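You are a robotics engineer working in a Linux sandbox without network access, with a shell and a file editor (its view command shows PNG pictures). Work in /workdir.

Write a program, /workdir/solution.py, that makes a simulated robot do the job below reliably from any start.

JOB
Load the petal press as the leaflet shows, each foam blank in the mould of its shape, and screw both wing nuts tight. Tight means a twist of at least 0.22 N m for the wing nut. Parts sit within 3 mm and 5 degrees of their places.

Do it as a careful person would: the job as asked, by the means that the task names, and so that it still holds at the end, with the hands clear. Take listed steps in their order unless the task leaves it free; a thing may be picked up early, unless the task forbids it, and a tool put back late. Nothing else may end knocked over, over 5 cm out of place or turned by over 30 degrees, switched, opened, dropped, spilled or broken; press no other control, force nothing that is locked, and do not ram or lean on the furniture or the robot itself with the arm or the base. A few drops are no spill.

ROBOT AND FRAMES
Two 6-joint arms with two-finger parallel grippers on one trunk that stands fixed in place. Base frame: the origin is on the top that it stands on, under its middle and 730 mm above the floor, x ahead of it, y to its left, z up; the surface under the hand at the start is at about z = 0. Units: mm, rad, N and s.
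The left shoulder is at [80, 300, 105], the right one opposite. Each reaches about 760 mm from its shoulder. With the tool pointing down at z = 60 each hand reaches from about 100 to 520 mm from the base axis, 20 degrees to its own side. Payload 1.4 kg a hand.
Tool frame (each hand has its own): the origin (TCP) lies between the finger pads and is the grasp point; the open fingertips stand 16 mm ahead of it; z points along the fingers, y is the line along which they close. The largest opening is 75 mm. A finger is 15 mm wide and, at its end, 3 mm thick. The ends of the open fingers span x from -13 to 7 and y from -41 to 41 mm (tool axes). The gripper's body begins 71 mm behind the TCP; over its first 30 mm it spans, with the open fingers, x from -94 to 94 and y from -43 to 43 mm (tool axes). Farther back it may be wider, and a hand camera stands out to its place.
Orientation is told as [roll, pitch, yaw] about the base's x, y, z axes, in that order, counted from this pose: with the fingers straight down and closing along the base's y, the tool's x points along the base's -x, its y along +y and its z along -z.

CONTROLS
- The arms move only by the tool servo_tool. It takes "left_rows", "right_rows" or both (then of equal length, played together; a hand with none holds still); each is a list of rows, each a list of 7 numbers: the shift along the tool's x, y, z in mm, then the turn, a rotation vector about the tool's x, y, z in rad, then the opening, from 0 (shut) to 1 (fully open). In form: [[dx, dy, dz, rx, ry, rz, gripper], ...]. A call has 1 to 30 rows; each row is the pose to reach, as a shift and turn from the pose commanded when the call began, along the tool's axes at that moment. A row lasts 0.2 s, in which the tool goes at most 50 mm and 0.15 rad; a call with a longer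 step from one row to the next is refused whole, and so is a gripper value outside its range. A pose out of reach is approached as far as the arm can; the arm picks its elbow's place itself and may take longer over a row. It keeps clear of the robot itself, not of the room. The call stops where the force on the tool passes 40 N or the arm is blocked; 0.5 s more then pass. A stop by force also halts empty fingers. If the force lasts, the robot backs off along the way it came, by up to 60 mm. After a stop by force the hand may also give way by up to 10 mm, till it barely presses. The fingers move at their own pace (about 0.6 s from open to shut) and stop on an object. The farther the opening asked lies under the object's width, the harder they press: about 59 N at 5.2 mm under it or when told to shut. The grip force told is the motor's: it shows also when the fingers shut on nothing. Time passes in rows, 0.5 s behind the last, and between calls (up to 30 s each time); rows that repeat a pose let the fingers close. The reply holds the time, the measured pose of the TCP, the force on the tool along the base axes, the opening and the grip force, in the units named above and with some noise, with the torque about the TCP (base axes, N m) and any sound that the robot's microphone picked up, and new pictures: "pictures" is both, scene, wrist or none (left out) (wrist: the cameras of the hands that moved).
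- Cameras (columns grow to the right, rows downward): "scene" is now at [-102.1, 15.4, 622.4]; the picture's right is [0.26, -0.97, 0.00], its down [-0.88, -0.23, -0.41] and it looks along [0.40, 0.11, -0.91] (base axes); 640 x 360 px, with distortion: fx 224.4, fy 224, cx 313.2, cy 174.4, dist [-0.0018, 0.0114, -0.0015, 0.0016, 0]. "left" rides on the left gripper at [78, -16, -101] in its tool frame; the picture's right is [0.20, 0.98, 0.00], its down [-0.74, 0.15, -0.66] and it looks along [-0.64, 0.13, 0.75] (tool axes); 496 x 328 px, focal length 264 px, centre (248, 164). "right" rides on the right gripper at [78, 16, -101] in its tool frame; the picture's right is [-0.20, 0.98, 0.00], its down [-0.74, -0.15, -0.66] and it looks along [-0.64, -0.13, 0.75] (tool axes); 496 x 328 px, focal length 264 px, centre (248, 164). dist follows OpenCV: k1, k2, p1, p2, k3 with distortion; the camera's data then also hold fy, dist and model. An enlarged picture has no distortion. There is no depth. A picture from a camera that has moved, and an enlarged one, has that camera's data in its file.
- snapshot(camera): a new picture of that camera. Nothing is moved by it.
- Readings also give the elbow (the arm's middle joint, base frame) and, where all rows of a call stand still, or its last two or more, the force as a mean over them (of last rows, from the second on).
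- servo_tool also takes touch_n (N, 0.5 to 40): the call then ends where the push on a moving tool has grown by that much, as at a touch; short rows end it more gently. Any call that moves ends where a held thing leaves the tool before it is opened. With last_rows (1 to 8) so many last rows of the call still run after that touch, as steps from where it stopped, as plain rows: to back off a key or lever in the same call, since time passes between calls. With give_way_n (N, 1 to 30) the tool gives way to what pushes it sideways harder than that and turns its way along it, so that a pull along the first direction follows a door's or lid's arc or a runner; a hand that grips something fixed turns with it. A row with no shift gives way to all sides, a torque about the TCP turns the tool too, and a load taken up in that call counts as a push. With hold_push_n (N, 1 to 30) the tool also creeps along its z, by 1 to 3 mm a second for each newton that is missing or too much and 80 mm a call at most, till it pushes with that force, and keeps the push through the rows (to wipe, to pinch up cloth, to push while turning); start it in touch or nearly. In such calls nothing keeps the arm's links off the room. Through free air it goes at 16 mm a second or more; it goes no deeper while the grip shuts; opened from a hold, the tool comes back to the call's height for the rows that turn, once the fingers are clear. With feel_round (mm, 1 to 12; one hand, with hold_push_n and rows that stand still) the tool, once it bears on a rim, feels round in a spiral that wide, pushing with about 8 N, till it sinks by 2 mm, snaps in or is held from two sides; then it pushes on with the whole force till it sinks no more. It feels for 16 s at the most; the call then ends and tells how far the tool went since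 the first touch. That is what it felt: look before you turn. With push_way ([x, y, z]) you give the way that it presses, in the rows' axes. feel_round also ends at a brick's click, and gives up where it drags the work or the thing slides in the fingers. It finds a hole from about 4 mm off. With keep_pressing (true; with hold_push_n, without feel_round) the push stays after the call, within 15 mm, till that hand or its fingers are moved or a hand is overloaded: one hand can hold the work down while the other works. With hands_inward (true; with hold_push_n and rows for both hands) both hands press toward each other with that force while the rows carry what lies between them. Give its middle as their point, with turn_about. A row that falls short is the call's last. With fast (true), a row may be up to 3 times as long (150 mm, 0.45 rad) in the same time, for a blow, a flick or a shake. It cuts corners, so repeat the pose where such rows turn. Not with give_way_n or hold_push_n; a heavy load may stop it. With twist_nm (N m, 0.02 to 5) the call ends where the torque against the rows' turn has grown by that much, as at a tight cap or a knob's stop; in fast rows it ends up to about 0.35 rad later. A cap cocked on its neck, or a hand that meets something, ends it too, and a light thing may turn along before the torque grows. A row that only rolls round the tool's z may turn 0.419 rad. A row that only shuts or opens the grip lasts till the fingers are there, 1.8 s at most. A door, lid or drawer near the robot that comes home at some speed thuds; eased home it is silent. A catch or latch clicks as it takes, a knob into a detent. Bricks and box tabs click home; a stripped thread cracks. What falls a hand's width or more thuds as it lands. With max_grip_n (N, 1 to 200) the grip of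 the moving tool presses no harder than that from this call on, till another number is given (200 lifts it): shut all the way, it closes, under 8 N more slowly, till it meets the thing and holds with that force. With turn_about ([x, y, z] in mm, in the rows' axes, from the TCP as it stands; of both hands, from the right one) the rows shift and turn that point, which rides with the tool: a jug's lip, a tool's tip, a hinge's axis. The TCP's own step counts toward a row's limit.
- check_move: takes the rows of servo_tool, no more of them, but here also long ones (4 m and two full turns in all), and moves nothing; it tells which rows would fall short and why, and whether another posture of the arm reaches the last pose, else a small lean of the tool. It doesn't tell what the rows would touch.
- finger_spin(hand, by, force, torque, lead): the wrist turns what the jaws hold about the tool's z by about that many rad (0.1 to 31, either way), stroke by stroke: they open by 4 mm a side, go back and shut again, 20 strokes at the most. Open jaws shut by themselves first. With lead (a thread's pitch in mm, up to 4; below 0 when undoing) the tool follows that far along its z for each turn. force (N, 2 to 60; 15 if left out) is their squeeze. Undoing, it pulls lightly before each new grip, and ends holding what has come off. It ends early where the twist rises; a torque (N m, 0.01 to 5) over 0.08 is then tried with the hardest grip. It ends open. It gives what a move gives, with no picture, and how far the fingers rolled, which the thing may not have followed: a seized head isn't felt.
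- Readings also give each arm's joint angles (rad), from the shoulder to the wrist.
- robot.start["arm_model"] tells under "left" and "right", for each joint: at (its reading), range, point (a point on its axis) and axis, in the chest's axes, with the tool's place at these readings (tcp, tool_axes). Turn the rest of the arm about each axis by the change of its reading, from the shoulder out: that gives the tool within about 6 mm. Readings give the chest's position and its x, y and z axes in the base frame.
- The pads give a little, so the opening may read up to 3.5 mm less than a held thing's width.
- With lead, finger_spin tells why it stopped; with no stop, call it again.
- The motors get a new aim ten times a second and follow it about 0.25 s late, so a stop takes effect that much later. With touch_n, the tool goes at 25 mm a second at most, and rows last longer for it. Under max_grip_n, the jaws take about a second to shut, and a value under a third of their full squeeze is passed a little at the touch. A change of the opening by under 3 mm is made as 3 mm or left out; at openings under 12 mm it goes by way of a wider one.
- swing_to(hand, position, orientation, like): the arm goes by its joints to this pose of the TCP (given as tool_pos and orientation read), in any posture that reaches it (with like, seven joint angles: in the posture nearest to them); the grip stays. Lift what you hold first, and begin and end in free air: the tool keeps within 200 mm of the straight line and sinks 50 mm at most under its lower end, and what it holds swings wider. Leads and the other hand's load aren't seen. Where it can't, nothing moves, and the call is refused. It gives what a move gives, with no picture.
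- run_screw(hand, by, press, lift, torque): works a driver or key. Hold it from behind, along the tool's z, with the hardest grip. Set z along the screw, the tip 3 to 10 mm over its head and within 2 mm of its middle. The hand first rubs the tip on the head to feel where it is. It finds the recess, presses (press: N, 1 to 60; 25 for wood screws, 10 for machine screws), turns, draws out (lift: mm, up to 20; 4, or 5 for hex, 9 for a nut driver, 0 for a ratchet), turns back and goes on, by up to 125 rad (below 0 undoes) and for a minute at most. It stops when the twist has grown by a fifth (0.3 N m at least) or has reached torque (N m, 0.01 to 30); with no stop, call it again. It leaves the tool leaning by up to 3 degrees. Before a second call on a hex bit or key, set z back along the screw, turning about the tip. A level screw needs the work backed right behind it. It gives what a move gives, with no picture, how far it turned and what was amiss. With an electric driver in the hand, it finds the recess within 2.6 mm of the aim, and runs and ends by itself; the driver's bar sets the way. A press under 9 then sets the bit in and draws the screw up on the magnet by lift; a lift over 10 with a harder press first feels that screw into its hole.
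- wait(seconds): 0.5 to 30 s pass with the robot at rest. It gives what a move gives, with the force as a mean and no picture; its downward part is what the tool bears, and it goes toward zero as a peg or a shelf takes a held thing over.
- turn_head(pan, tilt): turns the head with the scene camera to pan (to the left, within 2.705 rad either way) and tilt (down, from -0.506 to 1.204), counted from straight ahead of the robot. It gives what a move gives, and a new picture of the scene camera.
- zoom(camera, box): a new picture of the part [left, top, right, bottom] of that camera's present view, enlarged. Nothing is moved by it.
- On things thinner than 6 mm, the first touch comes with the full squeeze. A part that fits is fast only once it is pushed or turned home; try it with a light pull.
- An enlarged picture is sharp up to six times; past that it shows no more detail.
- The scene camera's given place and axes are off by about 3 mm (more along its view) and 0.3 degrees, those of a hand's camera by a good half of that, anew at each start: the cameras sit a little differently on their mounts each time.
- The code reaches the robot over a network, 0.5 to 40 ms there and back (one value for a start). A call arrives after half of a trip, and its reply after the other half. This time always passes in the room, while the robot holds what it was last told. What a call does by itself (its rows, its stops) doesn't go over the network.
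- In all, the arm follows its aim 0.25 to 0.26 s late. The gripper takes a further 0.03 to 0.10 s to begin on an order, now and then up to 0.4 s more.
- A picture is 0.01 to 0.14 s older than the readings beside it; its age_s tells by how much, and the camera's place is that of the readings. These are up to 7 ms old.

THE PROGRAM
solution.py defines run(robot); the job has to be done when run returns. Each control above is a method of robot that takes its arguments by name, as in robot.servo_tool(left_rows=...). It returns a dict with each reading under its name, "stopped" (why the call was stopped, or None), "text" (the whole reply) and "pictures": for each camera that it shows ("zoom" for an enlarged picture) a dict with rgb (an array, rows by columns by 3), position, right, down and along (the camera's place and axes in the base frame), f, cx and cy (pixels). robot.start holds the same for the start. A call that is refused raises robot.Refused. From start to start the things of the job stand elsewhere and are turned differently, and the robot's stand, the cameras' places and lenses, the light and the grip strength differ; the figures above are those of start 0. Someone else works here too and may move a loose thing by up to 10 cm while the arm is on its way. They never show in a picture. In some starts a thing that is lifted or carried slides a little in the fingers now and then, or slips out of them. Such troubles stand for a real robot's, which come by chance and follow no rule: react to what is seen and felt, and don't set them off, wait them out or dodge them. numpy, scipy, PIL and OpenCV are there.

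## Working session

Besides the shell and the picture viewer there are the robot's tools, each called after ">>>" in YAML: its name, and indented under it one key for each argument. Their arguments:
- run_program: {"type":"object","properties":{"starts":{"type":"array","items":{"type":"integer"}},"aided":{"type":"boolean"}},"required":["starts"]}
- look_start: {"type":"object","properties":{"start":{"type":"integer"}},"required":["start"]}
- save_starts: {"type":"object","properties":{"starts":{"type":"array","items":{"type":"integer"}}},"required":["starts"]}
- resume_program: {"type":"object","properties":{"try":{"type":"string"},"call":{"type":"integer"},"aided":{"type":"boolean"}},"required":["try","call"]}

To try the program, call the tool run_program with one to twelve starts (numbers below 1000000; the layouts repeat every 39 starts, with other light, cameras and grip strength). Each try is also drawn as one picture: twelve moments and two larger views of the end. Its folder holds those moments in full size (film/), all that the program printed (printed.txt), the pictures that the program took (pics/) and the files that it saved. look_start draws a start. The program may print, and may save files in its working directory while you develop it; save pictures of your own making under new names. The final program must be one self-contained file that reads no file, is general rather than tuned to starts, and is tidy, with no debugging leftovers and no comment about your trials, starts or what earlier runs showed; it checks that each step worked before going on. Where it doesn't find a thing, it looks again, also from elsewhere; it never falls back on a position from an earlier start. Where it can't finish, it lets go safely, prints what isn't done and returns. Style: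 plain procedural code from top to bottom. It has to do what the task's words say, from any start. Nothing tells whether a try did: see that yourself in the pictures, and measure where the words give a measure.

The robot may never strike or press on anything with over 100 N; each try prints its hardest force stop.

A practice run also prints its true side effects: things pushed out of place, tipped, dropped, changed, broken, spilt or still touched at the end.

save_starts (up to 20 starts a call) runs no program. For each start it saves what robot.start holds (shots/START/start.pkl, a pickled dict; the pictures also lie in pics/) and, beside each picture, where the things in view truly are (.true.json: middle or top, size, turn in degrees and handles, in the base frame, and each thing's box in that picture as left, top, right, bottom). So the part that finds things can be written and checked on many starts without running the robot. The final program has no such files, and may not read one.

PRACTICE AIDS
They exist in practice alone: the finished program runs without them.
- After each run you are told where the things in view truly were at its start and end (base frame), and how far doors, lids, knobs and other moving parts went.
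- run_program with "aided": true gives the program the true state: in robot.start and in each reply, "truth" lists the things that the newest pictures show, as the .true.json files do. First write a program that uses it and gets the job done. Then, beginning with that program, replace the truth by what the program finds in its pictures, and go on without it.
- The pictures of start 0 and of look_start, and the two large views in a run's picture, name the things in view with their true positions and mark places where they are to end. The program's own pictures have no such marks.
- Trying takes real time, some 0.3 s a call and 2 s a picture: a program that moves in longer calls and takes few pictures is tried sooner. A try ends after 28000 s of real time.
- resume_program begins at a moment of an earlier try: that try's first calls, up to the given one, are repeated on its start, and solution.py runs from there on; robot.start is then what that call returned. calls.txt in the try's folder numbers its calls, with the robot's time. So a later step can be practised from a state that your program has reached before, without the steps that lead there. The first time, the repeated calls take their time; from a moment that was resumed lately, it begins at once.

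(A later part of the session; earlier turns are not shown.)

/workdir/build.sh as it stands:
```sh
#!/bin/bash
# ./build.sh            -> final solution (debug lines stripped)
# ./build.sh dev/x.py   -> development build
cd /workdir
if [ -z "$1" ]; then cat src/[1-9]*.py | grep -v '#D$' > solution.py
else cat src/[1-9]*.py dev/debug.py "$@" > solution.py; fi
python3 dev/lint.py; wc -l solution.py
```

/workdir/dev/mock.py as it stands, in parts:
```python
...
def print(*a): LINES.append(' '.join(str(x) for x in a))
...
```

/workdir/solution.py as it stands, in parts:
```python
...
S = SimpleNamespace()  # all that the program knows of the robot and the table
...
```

```bash
cd /workdir && sed -n 1400,1680p solution.py
```

```text
def sight(hand, name):
    """Measures a thing where it lies. If it isn't there, it is forgotten, unless this picture shows where it is."""
    if observe(close_up(hand, name) or snapshot(hand), name, 0.45 if kind_of(name) == "nut" else 0.55) is False and not carried(other_hand(hand)):
        del S.things[name]
        recognise(table_map([snapshot(hand)]), hand, name)
        raise Setback(f"the {name} isn't where it was")


def look_at_load(hand, name):
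    """Measures how a thing sits in the fingers, where it may have slid."""
    for doubt in (spread(0.4, 0.1, 0.4, 0.3, 0.7, 0.3), stray(name) / 3):
        loosen(name, doubt)
        if observe(close_up(hand, name) or snapshot(hand), name, 0.45):
            return True
    return False


def on_pedestal(name):
    return name in S.pedestals and norm(between(S.pedestals[name][1], thing_pose(name))[:3]) < 10


def give_up_grasp(hand, name, grasp):
    S.mishaps.append((hand, thing_pose(name) @ grasp))
    set_grip(hand, open_width(name, grasp), 3, max_grip_n=200)
    rise(hand, 40)
    loosen(name, spread(5, 5, 2, 3, 3, 8))
    raise Setback(f"the fingers have missed the {name}")


def take(hand, name, grasp):
    """Measures a thing where it lies or where the other hand holds it out, grips it and gets it free."""
    arm, giver, T = S.arms[hand], S.things[name].holder, thing_pose(name)
    turn_anchor(name, inv(T) @ easiest(hand, name, T, grasp, (0, 20), obstacles(hand, name))[1])
    arm.grip = open_width(name, grasp) / FULL_OPENING
    approach(hand, thing_pose(name) @ grasp, 70, (25, 0, 0))
    sight(hand, name)
    if np.isinf(easiest(hand, name, thing_pose(name), grasp, (0,), obstacles(hand, name), 1.5)[0]):
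        raise Setback(f"the {name} needs another grasp")
    for height, step in ((24, 25), (3, 9)):
        straight(hand, shift(z=height) @ thing_pose(name) @ grasp, step)
        sight(hand, name)
    fallen = kind_of(name) in FLAT and not on_pedestal(name)
    for lift in (2.3,) if fallen else (0, 2.5):  # fingertips that rub on what bears the thing hold the arm back
        miss = align(hand, shift(z=lift) @ thing_pose(name) @ grasp, (0, 0, FINGERTIP), spread(1.3, 1.3, 1.2, 2, 2, 2), 5)
        if miss < 1.7:
            break
    if miss > 6:
        give_up_grasp(hand, name, grasp)
    if name in BLANKS:  # the light grip that foam needs would stall where the fingertips rub
        set_grip(hand, 0.87 * grip_width(name))
    set_grip(hand, 0, 3, max_grip_n=GRIP_FORCE[kind_of(name)])
    if not holds(hand, name, grasp):
        give_up_grasp(hand, name, grasp)
    attach(name, hand)
    arm.holding = arm.opening
    loosen(name, spread(1.5, 3, 1.5, 2, 2, 3))
    if kind_of(name) == "nut":
        loosen(name, spread(0, 0, 0, 7, 3, 3))
    else:
        insist(lambda x: (held_pose(name, x) @ grasp)[1, [3, 0, 2]], (0.4, DEG, 1.5 * DEG), name)
    if giver in HANDS:
        set_grip(giver, S.arms[giver].opening + 16, 3, max_grip_n=200)
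        straight(giver, tool_pose(giver) @ shift(z=-50), 10)
        park(giver)
    else:
        rise(hand, 25, 8)
    look_at_load(hand, name)


def hand_over(name, ways):
    """Holds a thing out to the other hand, which takes it in one of these ways."""
    giver = present_way(name)
    cost, grasp, T = best_meeting(name, giver, ways, obstacles(ignored=name))
    if np.isinf(cost):
        raise Setback(f"the {name} can't be handed over")
    travel(giver.hand, joints_for(giver.hand, T @ giver.grasp))
    look_at_load(giver.hand, name)
    take(other_hand(giver.hand), name, grasp)


def release(hand, name, holder=None):
    """Opens the fingers; the thing may shift as it comes to rest."""
    attach(name, holder)
    set_grip(hand, open_width(name), 3, max_grip_n=200)
    loosen(name, spread(2, 2, 2, 4, 2, 3))


def put_down(hand, name, T):
    approach(hand, T @ inv(held_pose(name)), 35)
    look_at_load(hand, name)
    straight(hand, shift(z=4) @ T @ inv(held_pose(name)), 10)
    straight(hand, shift(z=-2) @ T @ inv(held_pose(name)), 3, learn=False)
    release(hand, name)
    rise(hand, 45)
    sight(hand, name)


def set_aside(hand):
    """Lays down what a hand is holding at the first free place in reach: level if it can, else as it hangs."""
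    name = carried(hand)
    if name:
        world, way, hanging = obstacles(ignored=name), present_way(name), DOWN @ held_pose(name)
        hanging[:3, 3] = 0, 0, hanging[2, 3] + max(FINGERTIP, *-apply(hanging, SHAPES[name].corners)[:, 2])
        rests = [hanging] if on_ends(way.grasp) else [pose(), hanging]
        places = (best_way(name, T @ rest, [way], world) for rest in rests for T, _ in free_places(name, world))
        place = next((same for cost, _, same in places if np.isfinite(cost)), None)
        if place is not None:
            put_down(hand, name, place)


def pushed(name, touch, step):
    """Where a thing ends when a fingertip that sticks to it at this point takes a step."""
    T, points = thing_pose(name), SHAPES[name].points
    gyration = points.var(axis=0).sum() / 2
    for k in range(6):
        middle = apply(T, points.mean(axis=0))
        lever = (touch + step * k / 6 - middle) * (1, 1, 0)
        slide = (gyration * step + (lever @ step) * lever) / (gyration + lever @ lever) / 6
        T = pose(middle + slide, np.cross(lever, slide) / gyration) @ pose(-middle) @ T
    return T


def awkwardness(name, T, world):
    """How hard a thing is to take at T, and how far that is from where the arms work best."""
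    ways = ways_at(name, [T], (0, 20))
    crowded = max(3 - room(SHAPES[name], T, world), 0)
    stubbed = np.mean(at_points(S.ground, apply(T, SHAPES[name].points)[None]) > apply(T, SHAPES[name].points)[:, 2].min() + 4)
    return min([40] + [way.cost for way in ways]) + norm(T[:2, 3] - (250, np.clip(T[1, 3], -250, 250))) / 10 + crowded + 30 * stubbed


def best_shove(name):
    """The hand that can best push a thing to a better place with its shut fingers, and their poses; or None."""
    T, points, world, around = thing_pose(name), SHAPES[name].points, obstacles(ignored=name), obstacles()
    best, plan = awkwardness(name, T, world) + 3, None
    for way, aside in product(np.arange(0, 360, 22.5) * DEG, (0, -0.6, 0.6) if kind_of(name) == "plate" else (0,)):
        line = pose(apply(T, points.mean(axis=0)) * (1, 1, 0), (0, 0, way))
        ahead, across, up = apply(inv(line) @ T, points).T
        lane = np.abs(across - aside * across.max()) < 10
        touch = apply(line, (ahead[lane].min(), aside * across.max(), 0.65 * up[lane].min() + 0.35 * up[lane].max() - 1.5))
        left = None
        for hand, lean, side, roll in product(HANDS, (0, 15, 30, 45, -20), (0, 25, -25), (0, 45, -45, 90, -90)):
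            cost = (abs(lean) + abs(side)) / 20
            tool = (pose(touch, (0, 0, np.arctan2(*(touch - ARM_FOOT[hand])[1::-1]))) @ turn(y=-lean * DEG)
                    @ turn(x=side * DEG) @ turn(z=roll * DEG) @ DOWN @ shift(z=-FINGERTIP))
            poses = [pose(length * line[:3, 0] + (0, 0, rise)) @ tool for length, rise in ((-14, 20), (-14, 0), (SHOVE, 0))]
            if cost + (left or 0) < best:
                cost += strain(hand, poses[:2], 0, around, 1.5) / 2 + strain(hand, poses[2:], 0, world, 1.5) / 2
                if left is None and np.isfinite(cost):
                    left = awkwardness(name, pushed(name, touch, SHOVE * line[:3, 0]), world)
                if cost + (left or 0) < best:
                    best, plan = cost + left, (hand, poses)
    return plan


def shove(name, hand, poses):
    """Pushes a thing along the table and finds it again. The poses go with the thing as it is seen from nearby."""
    S.arms[hand].grip, planned = 0.0, thing_pose(name)
    approach(hand, poses[0], 15)
    sight(hand, name)
    for T in poses:
        straight(hand, pose((thing_pose(name) - planned)[:3, 3]) @ T, 7, learn=False)
    rise(hand, 35)
    if not find(name):
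        raise Setback(f"the {name} isn't to be found")


def fetch(name, seats, rises):
    """Takes a thing up so that it can be held at one of the seats, if need be after laying it down elsewhere or
    handing it over. Gives the hand and that seat."""
    ways = ways_at(name, seats, rises)
    for _ in range(8 if ways else 0):
        world, held = obstacles(ignored=name), S.things[name].holder in HANDS
        if held:
            takes = [present_way(name)]
            way = next(iter(ways_at(name, seats, rises, takes[0])), None)
            cost = way.cost if way else np.inf
        else:
            cost, way, _ = best_way(name, thing_pose(name), ways, world)
            takes = ways_at(name, [thing_pose(name)], (0, 20))
        detour, first, place = best_relay(name, takes if cost > 9 + ways[0].cost else [], ways, world)
        push = None if held or takes and takes[0].cost < 26 else best_shove(name)
        if push:
            shove(name, *push)
        elif not takes:
            break
        elif not held:
            if np.isinf(min(cost, detour)):
                way = min(takes, key=lambda each: each.cost + 6 * (each.hand == ways[0].hand))
            elif detour + 5 < cost:
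                way = first
            take(way.hand, name, way.grasp)
        elif np.isinf(min(cost, detour)):
            hand_over(name, ways)
        elif detour + 5 < cost:
            put_down(first.hand, name, place)
        else:
            return way.hand, way.pose
    raise Setback(f"the {name} is out of reach")


# ---------------------------------------------------------------- loading the press

def in_press(name):
    """A thing's pose in the frame of the press's base."""
    return inv(thing_pose("base")) @ thing_pose(name)


def look_at_press(hand, name, *others):
    """Measures the held thing and the press together. A plate hides much from the hand, so the head looks too."""
    loosen(name, spread(0.3, 0.1, 0.3, 0.2, 0.5, 0.2))
    view, close = snapshot(hand), close_up(hand, name)
    if not observe(close or view, name) and not look_at_load(hand, name):
        raise Setback(f"the {name} doesn't show in the fingers")
    seen = [observe(view, each) for each in ("base", *others)]
    if False in seen and True not in seen:
        find_press(hand)
        raise Setback("the press isn't where it was")
    if kind_of(name) == "plate":
        close = zoom("scene", apply(thing_pose(name), SHAPES[name].points * (1.1, 1.5, -3)))
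        observe(close, name, 0.65)
    observe(close, "base", 0.65)


def find_press(hand):
    """Looks for the press round where it was, with this hand's camera and then with the head's."""
    loosen("base", spread(30, 30, 0, 0, 0, 5))
    if observe(snapshot(hand), "base"):
        return True
    loosen("base", spread(40, 40, 0, 0, 0, 5))
    for each in HANDS:
        park(each)
    return observe(zoom("scene", apply(thing_pose("base"), SHAPES["base"].points * (2, 3, 1))), "base")


def hold_over(hand, name, target, seat, drop, reach):
    """Brings a held thing to where sinking by drop will bring it to its seat on the target.
    reach is how far from the thing's middle its fit matters."""
    tolerance = spread(0.5, 0.5, 2 if drop else 1.2, 1.5, 1.5, min(0.5 / reach / DEG, 8))
    for _ in range(4):
        point = held_pose(name)[:3, 3]
        goal = pose((0, 0, drop) - sinking_drift(hand, point, drop)) @ thing_pose(target) @ seat @ inv(held_pose(name))
        align(hand, goal, point, tolerance)
        look_at_press(hand, name, *{target} - {"base"})
        off = between(thing_pose(target) @ seat, thing_pose(name))
        off[:3] += (thing_pose(target) @ seat)[:3, :3].T @ sinking_drift(hand, point, off[2] if drop else 0)
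        if norm(off[:2]) + reach * abs(off[5]) < 0.85 and off[2] > -1.2:
            break


def bring_to_press(hand, name, seat):
    """Carries a thing to a little above the studs, beside its seat where it would hide them."""
    top = shift(z=STUD_TOP - seat[2, 3]) @ seat
    aside = np.array([0, -3 * MOUNT[hand][1, 3], 0]) * (kind_of(name) == "plate")
    approach(hand, shift(z=4) @ thing_pose("base") @ top @ inv(held_pose(name)), 18, aside, -1.3 * aside)
    look_at_press(hand, name)
    return top


def slide_on(hand, name, seat):
    """Threads a held thing on the studs and lowers it to its seat, given in the base's frame."""
    top, plate = bring_to_press(hand, name, seat), kind_of(name) == "plate"
    for attempt in range(5):
        straight(hand, shift(z=10) @ thing_pose("base") @ top @ inv(held_pose(name)), 20, hold=0)
        straight(hand, shift(z=5) @ thing_pose("base") @ top @ inv(held_pose(name)))
        hold_over(hand, name, "base", top, 5, STUD_X if plate else 1)
        sink(hand, in_press(name)[2, 3] - STUD_TOP + (10 if plate else 8))
        loosen(name, spread(1, 0.2, 1, 0.5, 3, 0.3))
        loosen("base", spread(0.3, 0.3, 0, 0, 0, 0.2))
        look_at_press(hand, name)
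        if apply(in_press(name), np.array([(-STUD_X, 0, 0), (STUD_X, 0, 0)]) * plate)[:, 2].max() < STUD_TOP - 3:
            break
    else:
        raise Setback(f"the {name} won't go on the studs")
    goal = thing_pose("base") @ seat @ inv(held_pose(name))
    if in_press(name)[2, 3] > seat[2, 3] + 12:
        straight(hand, shift(z=6) @ goal, 10, learn=False)
    straight(hand, shift(z=-1.5) @ goal, 4, learn=False)
    release(hand, name, "base")
    loosen("base", spread(2, 2, 0, 0, 0, 1))
```

```bash
cd /workdir && sed -n 1680,1950p solution.py
```

```text
def lay_in(hand, name, mould, seat):
    """Lets a held blank down into the mould's hollow, with the fingertips kept out of it."""
    bring_to_press(hand, name, seat)
    over = turn(z=np.pi * (np.cos(heading(inv(in_press(mould)) @ seat)) < 0)) @ shift(z=PLATE_H)
    approach(hand, thing_pose(mould) @ over @ inv(held_pose(name)), 30)
    look_at_press(hand, name, mould)
    tips = apply(inv(held_pose(name)), [(-5, 0, FINGERTIP), (6, 0, FINGERTIP)])[:, 2].min()
    over = over @ shift(z=1.8 - min(tips, 0))
    straight(hand, shift(z=2) @ thing_pose(mould) @ over @ inv(held_pose(name)), 8)
    hold_over(hand, name, mould, over, 0, 0.6 * BLANKS[name][0])
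    release(hand, name, "base")
    for opening in (0.8 * grip_width(name), open_width(name)):  # tucks in an edge that has stayed on the rim
        set_grip(hand, opening, 3)
    if S.arms[hand].opening < open_width(name) - 4:  # the fingers are caught in the hollow
        set_grip(hand, grip_width(name) - 4, 3)
        rise(hand, 8, 4)
        set_grip(hand, open_width(name), 3)


def shows_at(hand, name, seat, leeway):
    """Whether a thing shows on the studs at its seat, give or take a leeway in height; a nut may stand at any turn.
    If not, the thing is forgotten."""
    nut = kind_of(name) == "nut"
    sigma = spread(0.7, 0.7, leeway, 1, 1, 10 if nut else 0.5)
    set_thing(name, seat, sigma, "base")
    view = close_up(hand, name) or snapshot(hand)
    press_seen = observe(view, "base")
    if nut:
        press, blockers = inv(eye_pose(view)) @ thing_pose("base"), blockers_for(view, name)
        seat = max((seat @ turn(z=yaw * DEG) for yaw in range(0, 180, 30)),
                   key=lambda T: fit(view, SHAPES[name], press @ T, np.diag(sigma ** 2 + (1, 1, 1, 0, 0, 0)), blockers).merit)
        set_thing(name, seat, sigma, "base")
    seen, found = observe(view, name), in_press(name)
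    seat = shift(*seat[:2, 3], np.clip(found[2, 3], NUT_SEAT, THREAD_TOP) if nut else seat[2, 3]) @ turn(z=heading(found))
    if seen and norm((found - seat)[:3, 3]) < 3.5:
        set_thing(name, seat, spread(0.6, 0.6, 0.5, 0.1, 0.1, 3 if nut else 0.5), "base")
        return True
    del S.things[name]
    if press_seen is False:
        find_press(hand)
    return False


def tones_round(view, name, mould, margin):
    """The tones that show on the mould's top along a ring that far outside the blank's place."""
    a, b, power = BLANKS[name]
    points = apply(inv(eye_pose(view)) @ thing_pose(mould), np.c_[oval(a + margin, b + margin, power, 80), np.full(80, PLATE_H)])
    shown = in_picture(view, project(view, points))
    for body, T in blockers_for(view, mould):
        shown &= ~hidden(body, inv(T)[:3, 3], apply(inv(T), points), 1.5)
    return tones(sample(blurred(view, 0.5), project(view, points)))[shown, :2]


def shows_in(hand, name, mould):
    """Whether a blank's colour shows in the mould's hollow and not on its rim. If not, the blank is forgotten."""
    S.things.pop(name, None)
    view = snapshot(hand)
    if observe(view, "base") is False:
        find_press(hand)
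    elif observe(view, mould):
        inner, rim_tones, outer = (tones_round(view, name, mould, margin) for margin in (-9, 3, 7))
        if min(len(inner), len(rim_tones), len(outer)) > 55:
            contrast = np.median(inner, axis=0) - np.median(outer, axis=0)
            share = (rim_tones - np.median(outer, axis=0)) @ contrast / norm(contrast) ** 2
            if norm(contrast) > 0.4 and (share > 0.5).sum() < 5:
                set_thing(name, in_press(mould) @ shift(z=PLATE_H - HOLLOW), spread(0.6, 0.6, 0.5, 0.1, 0.1, 1), "base")
    return name in S.things


def is_in_place(hand, name, seat, mould=None):
    """Looks whether a thing is in its place in the press: from where the hand is, and then from elsewhere."""
    def shows():
        return shows_in(hand, name, mould) if mould else shows_at(hand, name, seat, 3)

    if shows():
        return True
    for q in viewpoints(hand, (thing_pose("base") @ seat)[:3, 3], 210)[::-5][:2]:
        travel(hand, q, hold=3)
        if shows():
            return True
    return False


def load(name, seat, mould):
    """Fetches a thing, puts it in the press and looks whether it is there."""
    base, kind, here = thing_pose("base"), kind_of(name), thing_pose(name)
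    if S.things[name].holder not in HANDS and norm((in_press(name) - seat)[:3, 3] * (1, 1, 0.5)) < 8:
        if is_in_place(nearer_hand(here), name, seat, mould):
            return
        if mould:  # a blank that has missed the hollow lies on the mould's top
            set_thing(name, shift(*here[:2, 3], (base @ seat)[2, 3]) @ turn(z=heading(here)), spread(3, 3, 1, 1, 1, 5))
        else:
            set_thing(name, here, spread(3, 3, 3, 3, 3, 5))
    seats = [base @ seat @ turn(z=yaw * DEG) for yaw in range(0, 180, 15 if kind == "nut" else 180)]
    over_studs = STUD_TOP + 8 - seat[2, 3]
    hand, place = fetch(name, seats, (6, 30) if mould else (6 * (kind == "washer"), over_studs / 2, over_studs))
    seat = inv(base) @ place
    with suppress(Slip):  # it may have fallen into place
        lay_in(hand, name, mould, seat) if mould else slide_on(hand, name, seat)
    rise(hand, 30 if mould else max(STUD_TOP + 10 - seat[2, 3], 30))
    if not is_in_place(hand, name, seat, mould):
        raise Setback(f"the {name} isn't in its place")


# ---------------------------------------------------------------- screwing a nut down

FORK_GAP, FORK_LIFT = 24, 22  # the fingers stand on both sides of the hub and push the wings


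def fork_frame(fork):
    """The tool's axes at the nut's middle, leaning outward, before the roll."""
    centre = apply(thing_pose(fork.nut), (0, 0, 12))
    return pose(centre, (0, 0, np.arctan2(*(centre - ARM_FOOT[fork.hand])[1::-1]))) @ turn(y=-fork.lean) @ DOWN


def fork_pose(fork, roll, lift=0):
    return shift(z=lift) @ fork_frame(fork) @ turn(z=roll) @ turn(y=-fork.dip) @ shift(4, 0, 8 - FINGERTIP)


def fork_roll(fork, across):
    """The roll at which the fingers stand apart along this direction."""
    x, y = np.linalg.solve(fork_frame(fork)[:2, :2], across[:2])
    return np.arctan2(-x, y)


def plan_fork(name):
    """The hand that can best turn a nut, how it leans, how it dips its camera, and its first and last roll."""
    best, fork = np.inf, None
    for hand, lean, dip, span, middle in product(HANDS, range(-10, 31, 5), (0, 8, 16), (208, 196), (0, -4, 4, -8, 8)):
        cost = abs(lean) / 5 + dip / 8 + (208 - span) / 4
        option = SimpleNamespace(nut=name, hand=hand, lean=lean * DEG, dip=dip * DEG,
                                 first=(middle - span / 2) * DEG, last=(middle + span / 2) * DEG)
        rolls = np.linspace(option.first, option.last, 9)
        cost += strain(hand, [fork_pose(option, roll, lift) for lift in (FORK_LIFT, -7) for roll in rolls], FORK_GAP, []) if cost < best else 0
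        if cost < best:
            best, fork = cost, option
    if fork is None:
        raise Setback(f"the {name} is out of reach")
    return fork


def press_home(fork):
    """Turns on in small steps and measures the twist. True once that is well above what counts as tight;
    the readings hold friction and noise, so the fewer of them there are, the higher they have to be."""
    hand, twists = fork.hand, []
    for roll in np.arange(fork_roll(fork, tool_pose(hand)[:3, 1]), fork.last, 1.5 * DEG):
        if not drive(hand, [joints_for(hand, fork_pose(fork, roll))], hold=3, learn=False):
            return False
        twists.append(S.reply[hand + "_wrist_torque"][2])
        if any(np.mean(twists[-count:]) > 2.3 * TIGHT + 0.3 / count for count in range(1, len(twists) + 1)):
            return True
    return False


def screw(name):
    """Runs a nut down in half turns, lifting the fork over its wings to go back, and makes it tight."""
    fork = plan_fork(name)
    hand = fork.hand

    def sweep(start, end, lift, step, **options):
        rolls = np.linspace(start, end, 2 + int(abs(end - start) / step))
        return drive(hand, [joints_for(hand, fork_pose(fork, roll, lift)) for roll in rolls], 1, **options)

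    def roll_at_wings():
        earliest = fork.first - 30 * DEG
        return max((fork_roll(fork, thing_pose(name)[:3, 0]) - earliest) % np.pi + earliest, fork.first)

    S.arms[hand].grip = FORK_GAP / FULL_OPENING
    travel(hand, joints_for(hand, fork_pose(fork, roll_at_wings(), FORK_LIFT)))
    seat = in_press(name)
    for _ in range(24):
        if not shows_at(hand, name, seat, 0.6):
            if not is_in_place(hand, name, seat):
                raise Setback(f"the {name} doesn't show on its stud")
            travel(hand, joints_for(hand, fork_pose(fork, roll_at_wings(), FORK_LIFT)))
        start, low = roll_at_wings(), in_press(name)[2, 3] < NUT_SEAT + 3
        sweep(fork_roll(fork, tool_pose(hand)[:3, 1]), start, FORK_LIFT, 0.135)
        straight(hand, fork_pose(fork, start), 8, learn=False)
        set_grip(hand, 0 if low else FORK_GAP - 3.5)  # a loose fork would ride over the wings of a stiff nut
        free = sweep(start, fork.last, 0, 0.06 if low else 0.1, twist_nm=TIGHT)
        tight = not free and low and press_home(fork)
        end = fork_roll(fork, tool_pose(hand)[:3, 1])
        set_grip(hand, FORK_GAP)
        sweep(end, end - 15 * DEG, 0, 0.12)
        straight(hand, fork_pose(fork, end - 15 * DEG, FORK_LIFT), 12, learn=False)
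        loosen("base", spread(0.5, 0.5, 0, 0, 0, 0.4) * (6 if low else 1))
        if tight:
            return
        seat = shift(z=-PITCH / 2 * free) @ in_press(name)
    raise Setback(f"the {name} doesn't get tight")




# ---------------------------------------------------------------- the job

def begin(robot):
    """Finds the kit and learns the errors of both arms."""
    S.robot, S.reply = robot, robot.start
    start_arms()
    start_filter()
    S.lenses = {hand: as_view(hand, robot.start["pictures"][hand]) for hand in HANDS}
    S.lenses["scene"] = as_view("scene", take_reply(robot.turn_head(pan=0.15, tilt=1.05))["pictures"]["scene"])
    first = next(maps_from_everywhere())[0]
    for name in SHAPES:
        recognise(first, "scene", name)
    note_surroundings(first)
    for hand in HANDS:
        persist(calibrate, "base", hand)
    if apply(inv(thing_pose("base")), ARM_FOOT[nearer_hand(thing_pose("base"))])[0] > 0:  # the far stud comes first
        turn_anchor("base", turn(z=np.pi))
    find(*(name for name in SHAPES if name not in S.things))


def steps():
    """The leaflet's steps: each thing with its seat in the base's frame and, for a blank, its mould."""
    level = BASE_H
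    for colour, blank in LAYERS:
        yield colour + " mould", shift(z=level), None
        yield blank, shift(z=level + PLATE_H), colour + " mould"
        yield colour + " cover", shift(z=level + PLATE_H), None
        level += 2 * PLATE_H
    yield "bar", shift(z=level), None
    for kind, height in (("washer", level + BAR_H), ("nut", THREAD_TOP)):
        yield kind + " 1", shift(STUD_X, 0, height), None
        yield kind + " 2", shift(-STUD_X, 0, height), None


def do_step(name, seat, mould):
    if S.things[name].holder != "base":
        load(name, seat, mould)
    if kind_of(name) == "nut":
        screw(name)


def persist(step, name, *details):
    """Does a step with a thing, beginning it again after each setback; every other time with empty hands."""
    for tries_left in range(9, -1, -1):
        try:
            for hand in HANDS * (tries_left % 2):
                set_aside(hand)
            if name not in S.things and not find(name):
                raise Setback(f"the {name} isn't to be found")
            return step(name, *details)
        except Setback as setback:
            if not tries_left:
                raise


def run(robot):
    undone = list(steps())
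    try:
        begin(robot)
        while undone:
            persist(do_step, *undone[0])
            del undone[0]
    except (Setback, robot.Refused) as trouble:
        print("Giving up:", trouble)
    for hand in HANDS:
        try:
            set_aside(hand)
            park(hand)
        except (Setback, robot.Refused) as trouble:
            print(f"The {hand} hand may not be clear:", trouble)
    if undone:
        print("Not done (not in place, or not tight):", ", ".join(name for name, _, _ in undone))
    else:
        print("The press is loaded and both wing nuts are tight.")
```

```bash
cd /workdir && cp -r src bak/src_1015 && cat src/9_run.py | sed -n 1,8p && sed -n 48,62p src/9_run.py && tail -n 6 src/8_job.py | cat -A | cut -c1-100 && tail -n 4 src/6_survey.py | cat -A | cut -c1-100; head -n 4 src/7_handling.py | cat -A | cut -c1-100; cat dev/r0.py; cat dev/sum.py | head -60; awk 'length > 130' solution.py | wc -l
```

```text
# ---------------------------------------------------------------- the job

def begin(robot):
    """Finds the kit and learns the errors of both arms."""
    S.robot, S.reply = robot, robot.start
    start_arms()
            for hand in HANDS * (tries_left % 2):
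                set_aside(hand)
            if name not in S.things and not find(name):
                raise Setback(f"the {name} isn't to be found")
            return step(name, *details)
        except Setback as setback:
            print("! setback:", setback)  #D
            if not tries_left:
                raise


def run(robot):
    undone = list(steps())
    try:
        begin(robot)
        if tight:$
            return$
        seat = shift(z=-PITCH / 2 * free) @ in_press(name)$
    raise Setback(f"the {name} doesn't get tight")$
$
$
        if kind_of(name) in FLAT:$
            insist(lambda x: thing_pose(name, x)[2, [0, 1, 3]] - (0, 0, PEDESTAL_H), (DEG, DEG, 0.5)
            outline = 0.6 * SHAPES[name].solids[0].corners[:, :2]$
            S.pedestals[name] = (shape([prism(outline, -PEDESTAL_H, 0, 6)]), thing_pose(name))$
# ---------------------------------------------------------------- looking with the hands$
$
def close_up(hand, name):$
    """An enlarged picture of a small thing from a hand's camera; None for a larger thing."""$


def checkpoint(tag):
    state = {k: v for k, v in vars(S).items() if k not in ("robot",)}
    state["reply"] = {k: v for k, v in S.reply.items() if k != "pictures"}
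    pickle.dump((state, vars(DBG)), open(f"{tag}.pkl", "wb"))
    print("CHECKPOINT", tag, "time", S.reply["time_s"], "call", getattr(S.robot, "count", 0))


class Counter:
    def __init__(self, robot, count=0):
        self._r, self.count, self.Refused, self.start = robot, count, robot.Refused, robot.start
    def __getattr__(self, name):
        f = getattr(self._r, name)
        def call(**k):
            self.count += 1
            r = f(**k)
            for line in r["text"].split("\n"):
                if "sound" in line or "heard" in line: print("   SOUND", line)
            if name == "snapshot":
                for t in r.get("truth") or []:
                    key = (t["name"], tuple(t["centre"]), t["yaw"], t["tilt"])
                    if key not in DBG.truth and DBG.truth.get("on"): print("   TRUTH", *key)
                    DBG.truth[key] = 1
            return r
        return call


real_run, real_begin = run, begin


def begin(robot):
    real_begin(robot)
    DBG.truth["on"] = 1
    for hand in HANDS: show_state(hand)


def run(robot):
    try:
        real_run(Counter(robot))
    except Exception as e:
        import traceback
        print(traceback.format_exc())
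        print("! CRASH", traceback.extract_tb(e.__traceback__)[-1][1:3], repr(e)[:150])
"""python3 dev/sum.py RUNPREFIX : one line per step"""
import sys,glob,re
for d in sorted(glob.glob(f'/workdir/runs/{sys.argv[1]}*')):
    print('==',d.split('/')[-1]); steps=open(d+'/log.txt').read().split('\nSTEP ')
    for st in steps:
        L=st.split('\n'); name=L[0] if st is not steps[0] else 'begin'
        qs=[float(m) for m in re.findall(r'q=([\d.]+)',st)]
        low=[m for m in re.findall(r'fit#(\d+) \w+ ([\w ]+): q=(0\.[0-4]\d|0\.5[0-4])',st)]
        al=[int(m) for m in re.findall(r'align (\d+)',st)]
        tw=[float(m.split()[-1]) for m in re.findall(r'twist .*M=\[([^\]]*)\]',st)]
        oh=re.findall(r'overhang.*\] \[ *([-\d.]+)',st)
        notes=[l.strip()[:60] for l in L if l.startswith('!') or 'SOUND' in l or 'SHORT' in l or 'STOPPED' in l and 'left the' not in l and 'torque grew' not in l]
        parts=[f'{name:12s} takes {st.count("gripped")}', f'low {[n for n,_,_ in low]}' if low else '', f'align {max(al)}' if al and max(al)>4 else '',
               f'strokes {st.count("stroke end")} tw {tw[-5:]} n={len(tw)}' if 'stroke' in st else '', f'oh {oh}' if oh else '', str(notes) if notes else '']
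        if any(parts[1:]) or '-a' in sys.argv: print('  '+' '.join(p for p in parts if p)[:330])
9
```

```bash
cd /workdir && python3 - <<'EOF'
import glob,re
p='src/9_run.py'; s=open(p).read()
s=s.replace('''        except Setback as setback:
            print("! setback:", setback)  #D
            if not tries_left:
                raise
''','''        except (Setback, S.robot.Refused) as setback:
            if not tries_left:
                raise
            print("! setback:", setback)  #D
            print("Trying again:", setback)
''')
open(p,'w').write(s)
files=sorted(glob.glob('src/[1-9]*.py'))
for i,f in enumerate(files):
    s=open(f).read().strip('\n')+'\n'
    if i<len(files)-1: s+='\n\n'
    open(f,'w').write(s)
EOF
./build.sh; awk 'length > 125 {print FILENAME": "FNR": "length}' solution.py; grep -n -B3 '^# ------' solution.py | awk -F'[-:]' '{print}' | cut -c1-60 | head -70; grep -n '#D' src/*.py | wc -l; python3 -m pyflakes solution.py 2>&1 | head
```

```text
1949 solution.py
solution.py: 169: 127
solution.py: 357: 127
solution.py: 875: 131
solution.py: 887: 126
solution.py: 906: 134
solution.py: 921: 137
solution.py: 959: 141
solution.py: 994: 129
solution.py: 1082: 129
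solution.py: 1147: 130
solution.py: 1166: 126
solution.py: 1212: 127
solution.py: 1288: 131
solution.py: 1311: 136
solution.py: 1365: 128
solution.py: 1404: 146
solution.py: 1528: 127
solution.py: 1529: 133
solution.py: 1713: 126
solution.py: 1729: 129
solution.py: 1816: 143
32-    """A thing has left the fingers."""
33-
34-
35:# -------------------------------------------------------
--
157-    return result
158-
159-
160:# ------------------------------------------------------
--
217-    return "blank" if name in BLANKS else name.split()[0
218-
219-
220:# ------------------------------------------------------
--
310-    return T
311-
312-
313:# ------------------------------------------------------
--
468-    arm.q = q
469-
470-
471:# ------------------------------------------------------
--
685-    return True
686-
687-
688:# ------------------------------------------------------
--
850-    return (there - here) * (1, 1, 0) * depth / (here - 
851-
852-
853:# ------------------------------------------------------
--
967-        raise Setback(f"the {hand} arm was stopped on it
968-
969-
970:# ------------------------------------------------------
--
1194-            S.pedestals[name] = (shape([prism(outline, 
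1195-
1196-
1197:# -----------------------------------------------------
--
1238-        raise Setback(f"the {hand} hand doesn't see the
1239-
1240-
1241:# -----------------------------------------------------
--
1370-    return best
1371-
1372-
1373:# -----------------------------------------------------
--
1599-    raise Setback(f"the {name} is out of reach")
1600-
1601-
1602:# -----------------------------------------------------
--
1784-        raise Setback(f"the {name} isn't in its place")
1785-
1786-
1787:# -----------------------------------------------------
--
1872-    raise Setback(f"the {name} doesn't get tight")
1873-
1874-
1875:# -----------------------------------------------------
37
python3.13: No module named pyflakes
```

```bash
cd /workdir && cp solution.py /tmp/before.py && awk 'length > 120 {print FNR": "$0}' solution.py
```

```text
169: WING = ((8, 3.2), (13.8, 4.7), (19.6, 12.8), (18.7, 19.2), (17.5, 20.7), (15.7, 21.4), (12.3, 21.1), (10.9, 20.2), (6.8, 11.2))
239:     levels = [[(x, opening / 2 + y, z) for x in (rear, 6.5) for y in (inner, outer)] for z, rear, inner, outer in FINGER]
240:     fingers = shape([solid(np.array(a + b) * (1, side, 1), spacing) for a, b in zip(levels, levels[1:]) for side in (-1, 1)])
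357:     load = np.r_[0, 1.3 * np.sin(q[1]) + elbow, elbow, np.tanh([wrist / 0.3, np.cos(pitch) * np.sin(q[4]) / 0.25, roll / 0.5])]
559:     return pixels, normal * np.where(outward < 0, -1, 1)[:, None], np.concatenate([G, np.cross(edges[:, None, :3], G)], 2)
875:     found = [(SHAPES[name], thing_pose(name)) for name, thing in S.things.items() if name != ignored and thing.holder not in HANDS]
887:     return min([30.0] + [gap(body, T, o.body, o.T) for o in world if np.maximum(o.low - it.high, it.low - o.high).max() < 30])
897:     bodies = [(hand_shape(hand, round(S.arms[hand].opening)), T)] + ([(SHAPES[name], T @ held_pose(name))] if name else [])
906:         q = joints_for(hand, pose(T[:3, 3], lean * np.array([np.sin(outward), -np.cos(outward), 0])) @ frame((0, 0, 0), *T[:3, :3].T))
921:     poses += [pose(step) @ T @ turn(*lean) for step, lean in zip(random.normal((0, 0, 90), 55, (14, 3)), random.normal(0, 0.2, (14, 3)))]
959:     return [q for a, b in legs for q in joint_line(hand, stops[a], stops[b], np.interp(checked[a, b][0], (8, 24), (0.35, 0.9))) + [stops[b]]]
994:                 cv2.fillConvexPoly(mask, cv2.convexHull(project(view, np.maximum(points, (-9e9, -9e9, 20))).astype(np.int32)), 1)
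1005:     distances = [norm((shades - middle) / scatter) for key, (middle, scatter) in COLOURS.items() if key.startswith(colour)]
1020:         fresh = in_picture(view, pixels, 1) & (points[..., 2] > 0) & ~seen & (sample(covered(view, bodies), pixels) == 0)
1082:     points = apply(inv(eye_pose(view)) @ T, np.stack(np.meshgrid(np.arange(-45, 46), np.arange(-20, 21), [0]), axis=-1)[:, :, 0])
1147:     boxes = [[int(v) for v in np.r_[size * corner, size * corner + 0.36 * size]] for corner in product((0, 0.32, 0.64), repeat=2)]
1166:     """Finds these things anew, looking from more and more places, and then at fainter patches. False if one stays missing."""
1212:         T = pose(target, (0, 0, outward)) @ turn(y=-lean * DEG) @ turn(x=side * DEG) @ turn(z=roll * DEG) @ DOWN @ pose(-ahead)
1245:     return shift(along, 0, depth + 6 * abs(np.sin(lean * DEG))) @ turn(y=lean * DEG) @ turn(x=np.pi) @ shift(z=-FINGERTIP)
1284:         clear = min(clear, (apply(T, body.corners)[:, 2] + np.where(body.corners[:, 2] > -50, 12, -BOARD_H)).min() + leeway)
1288:     mishaps = sum(4 / (1 + norm(between(poses[0], T) / spread(15, 15, 15, 8, 8, 8)) ** 2) for each, T in S.mishaps if each == hand)
1311:         effort, same = min((easiest(hand, name, T, grasp, rises, world, 1.5 * bool(only)) for T in poses), key=lambda option: option[0])
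1365:                 cost = way.cost + abs(lean) + z / 100 + strain(giver.hand, [held, held @ shift(z=-50)], open_width(name), world)
1404:     if observe(close_up(hand, name) or snapshot(hand), name, 0.45 if kind_of(name) == "nut" else 0.55) is False and not carried(other_hand(hand)):
1445:         miss = align(hand, shift(z=lift) @ thing_pose(name) @ grasp, (0, 0, FINGERTIP), spread(1.3, 1.3, 1.2, 2, 2, 2), 5)
1528:     stubbed = np.mean(at_points(S.ground, apply(T, SHAPES[name].points)[None]) > apply(T, SHAPES[name].points)[:, 2].min() + 4)
1529:     return min([40] + [way.cost for way in ways]) + norm(T[:2, 3] - (250, np.clip(T[1, 3], -250, 250))) / 10 + crowded + 30 * stubbed
1540:         touch = apply(line, (ahead[lane].min(), aside * across.max(), 0.65 * up[lane].min() + 0.35 * up[lane].max() - 1.5))
1546:             poses = [pose(length * line[:3, 0] + (0, 0, rise)) @ tool for length, rise in ((-14, 20), (-14, 0), (SHOVE, 0))]
1713:                    key=lambda T: fit(view, SHAPES[name], press @ T, np.diag(sigma ** 2 + (1, 1, 1, 0, 0, 0)), blockers).merit)
1716:     seat = shift(*seat[:2, 3], np.clip(found[2, 3], NUT_SEAT, THREAD_TOP) if nut else seat[2, 3]) @ turn(z=heading(found))
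1729:     points = apply(inv(eye_pose(view)) @ thing_pose(mould), np.c_[oval(a + margin, b + margin, power, 80), np.full(80, PLATE_H)])
1816:         cost += strain(hand, [fork_pose(option, roll, lift) for lift in (FORK_LIFT, -7) for roll in rolls], FORK_GAP, []) if cost < best else 0
```

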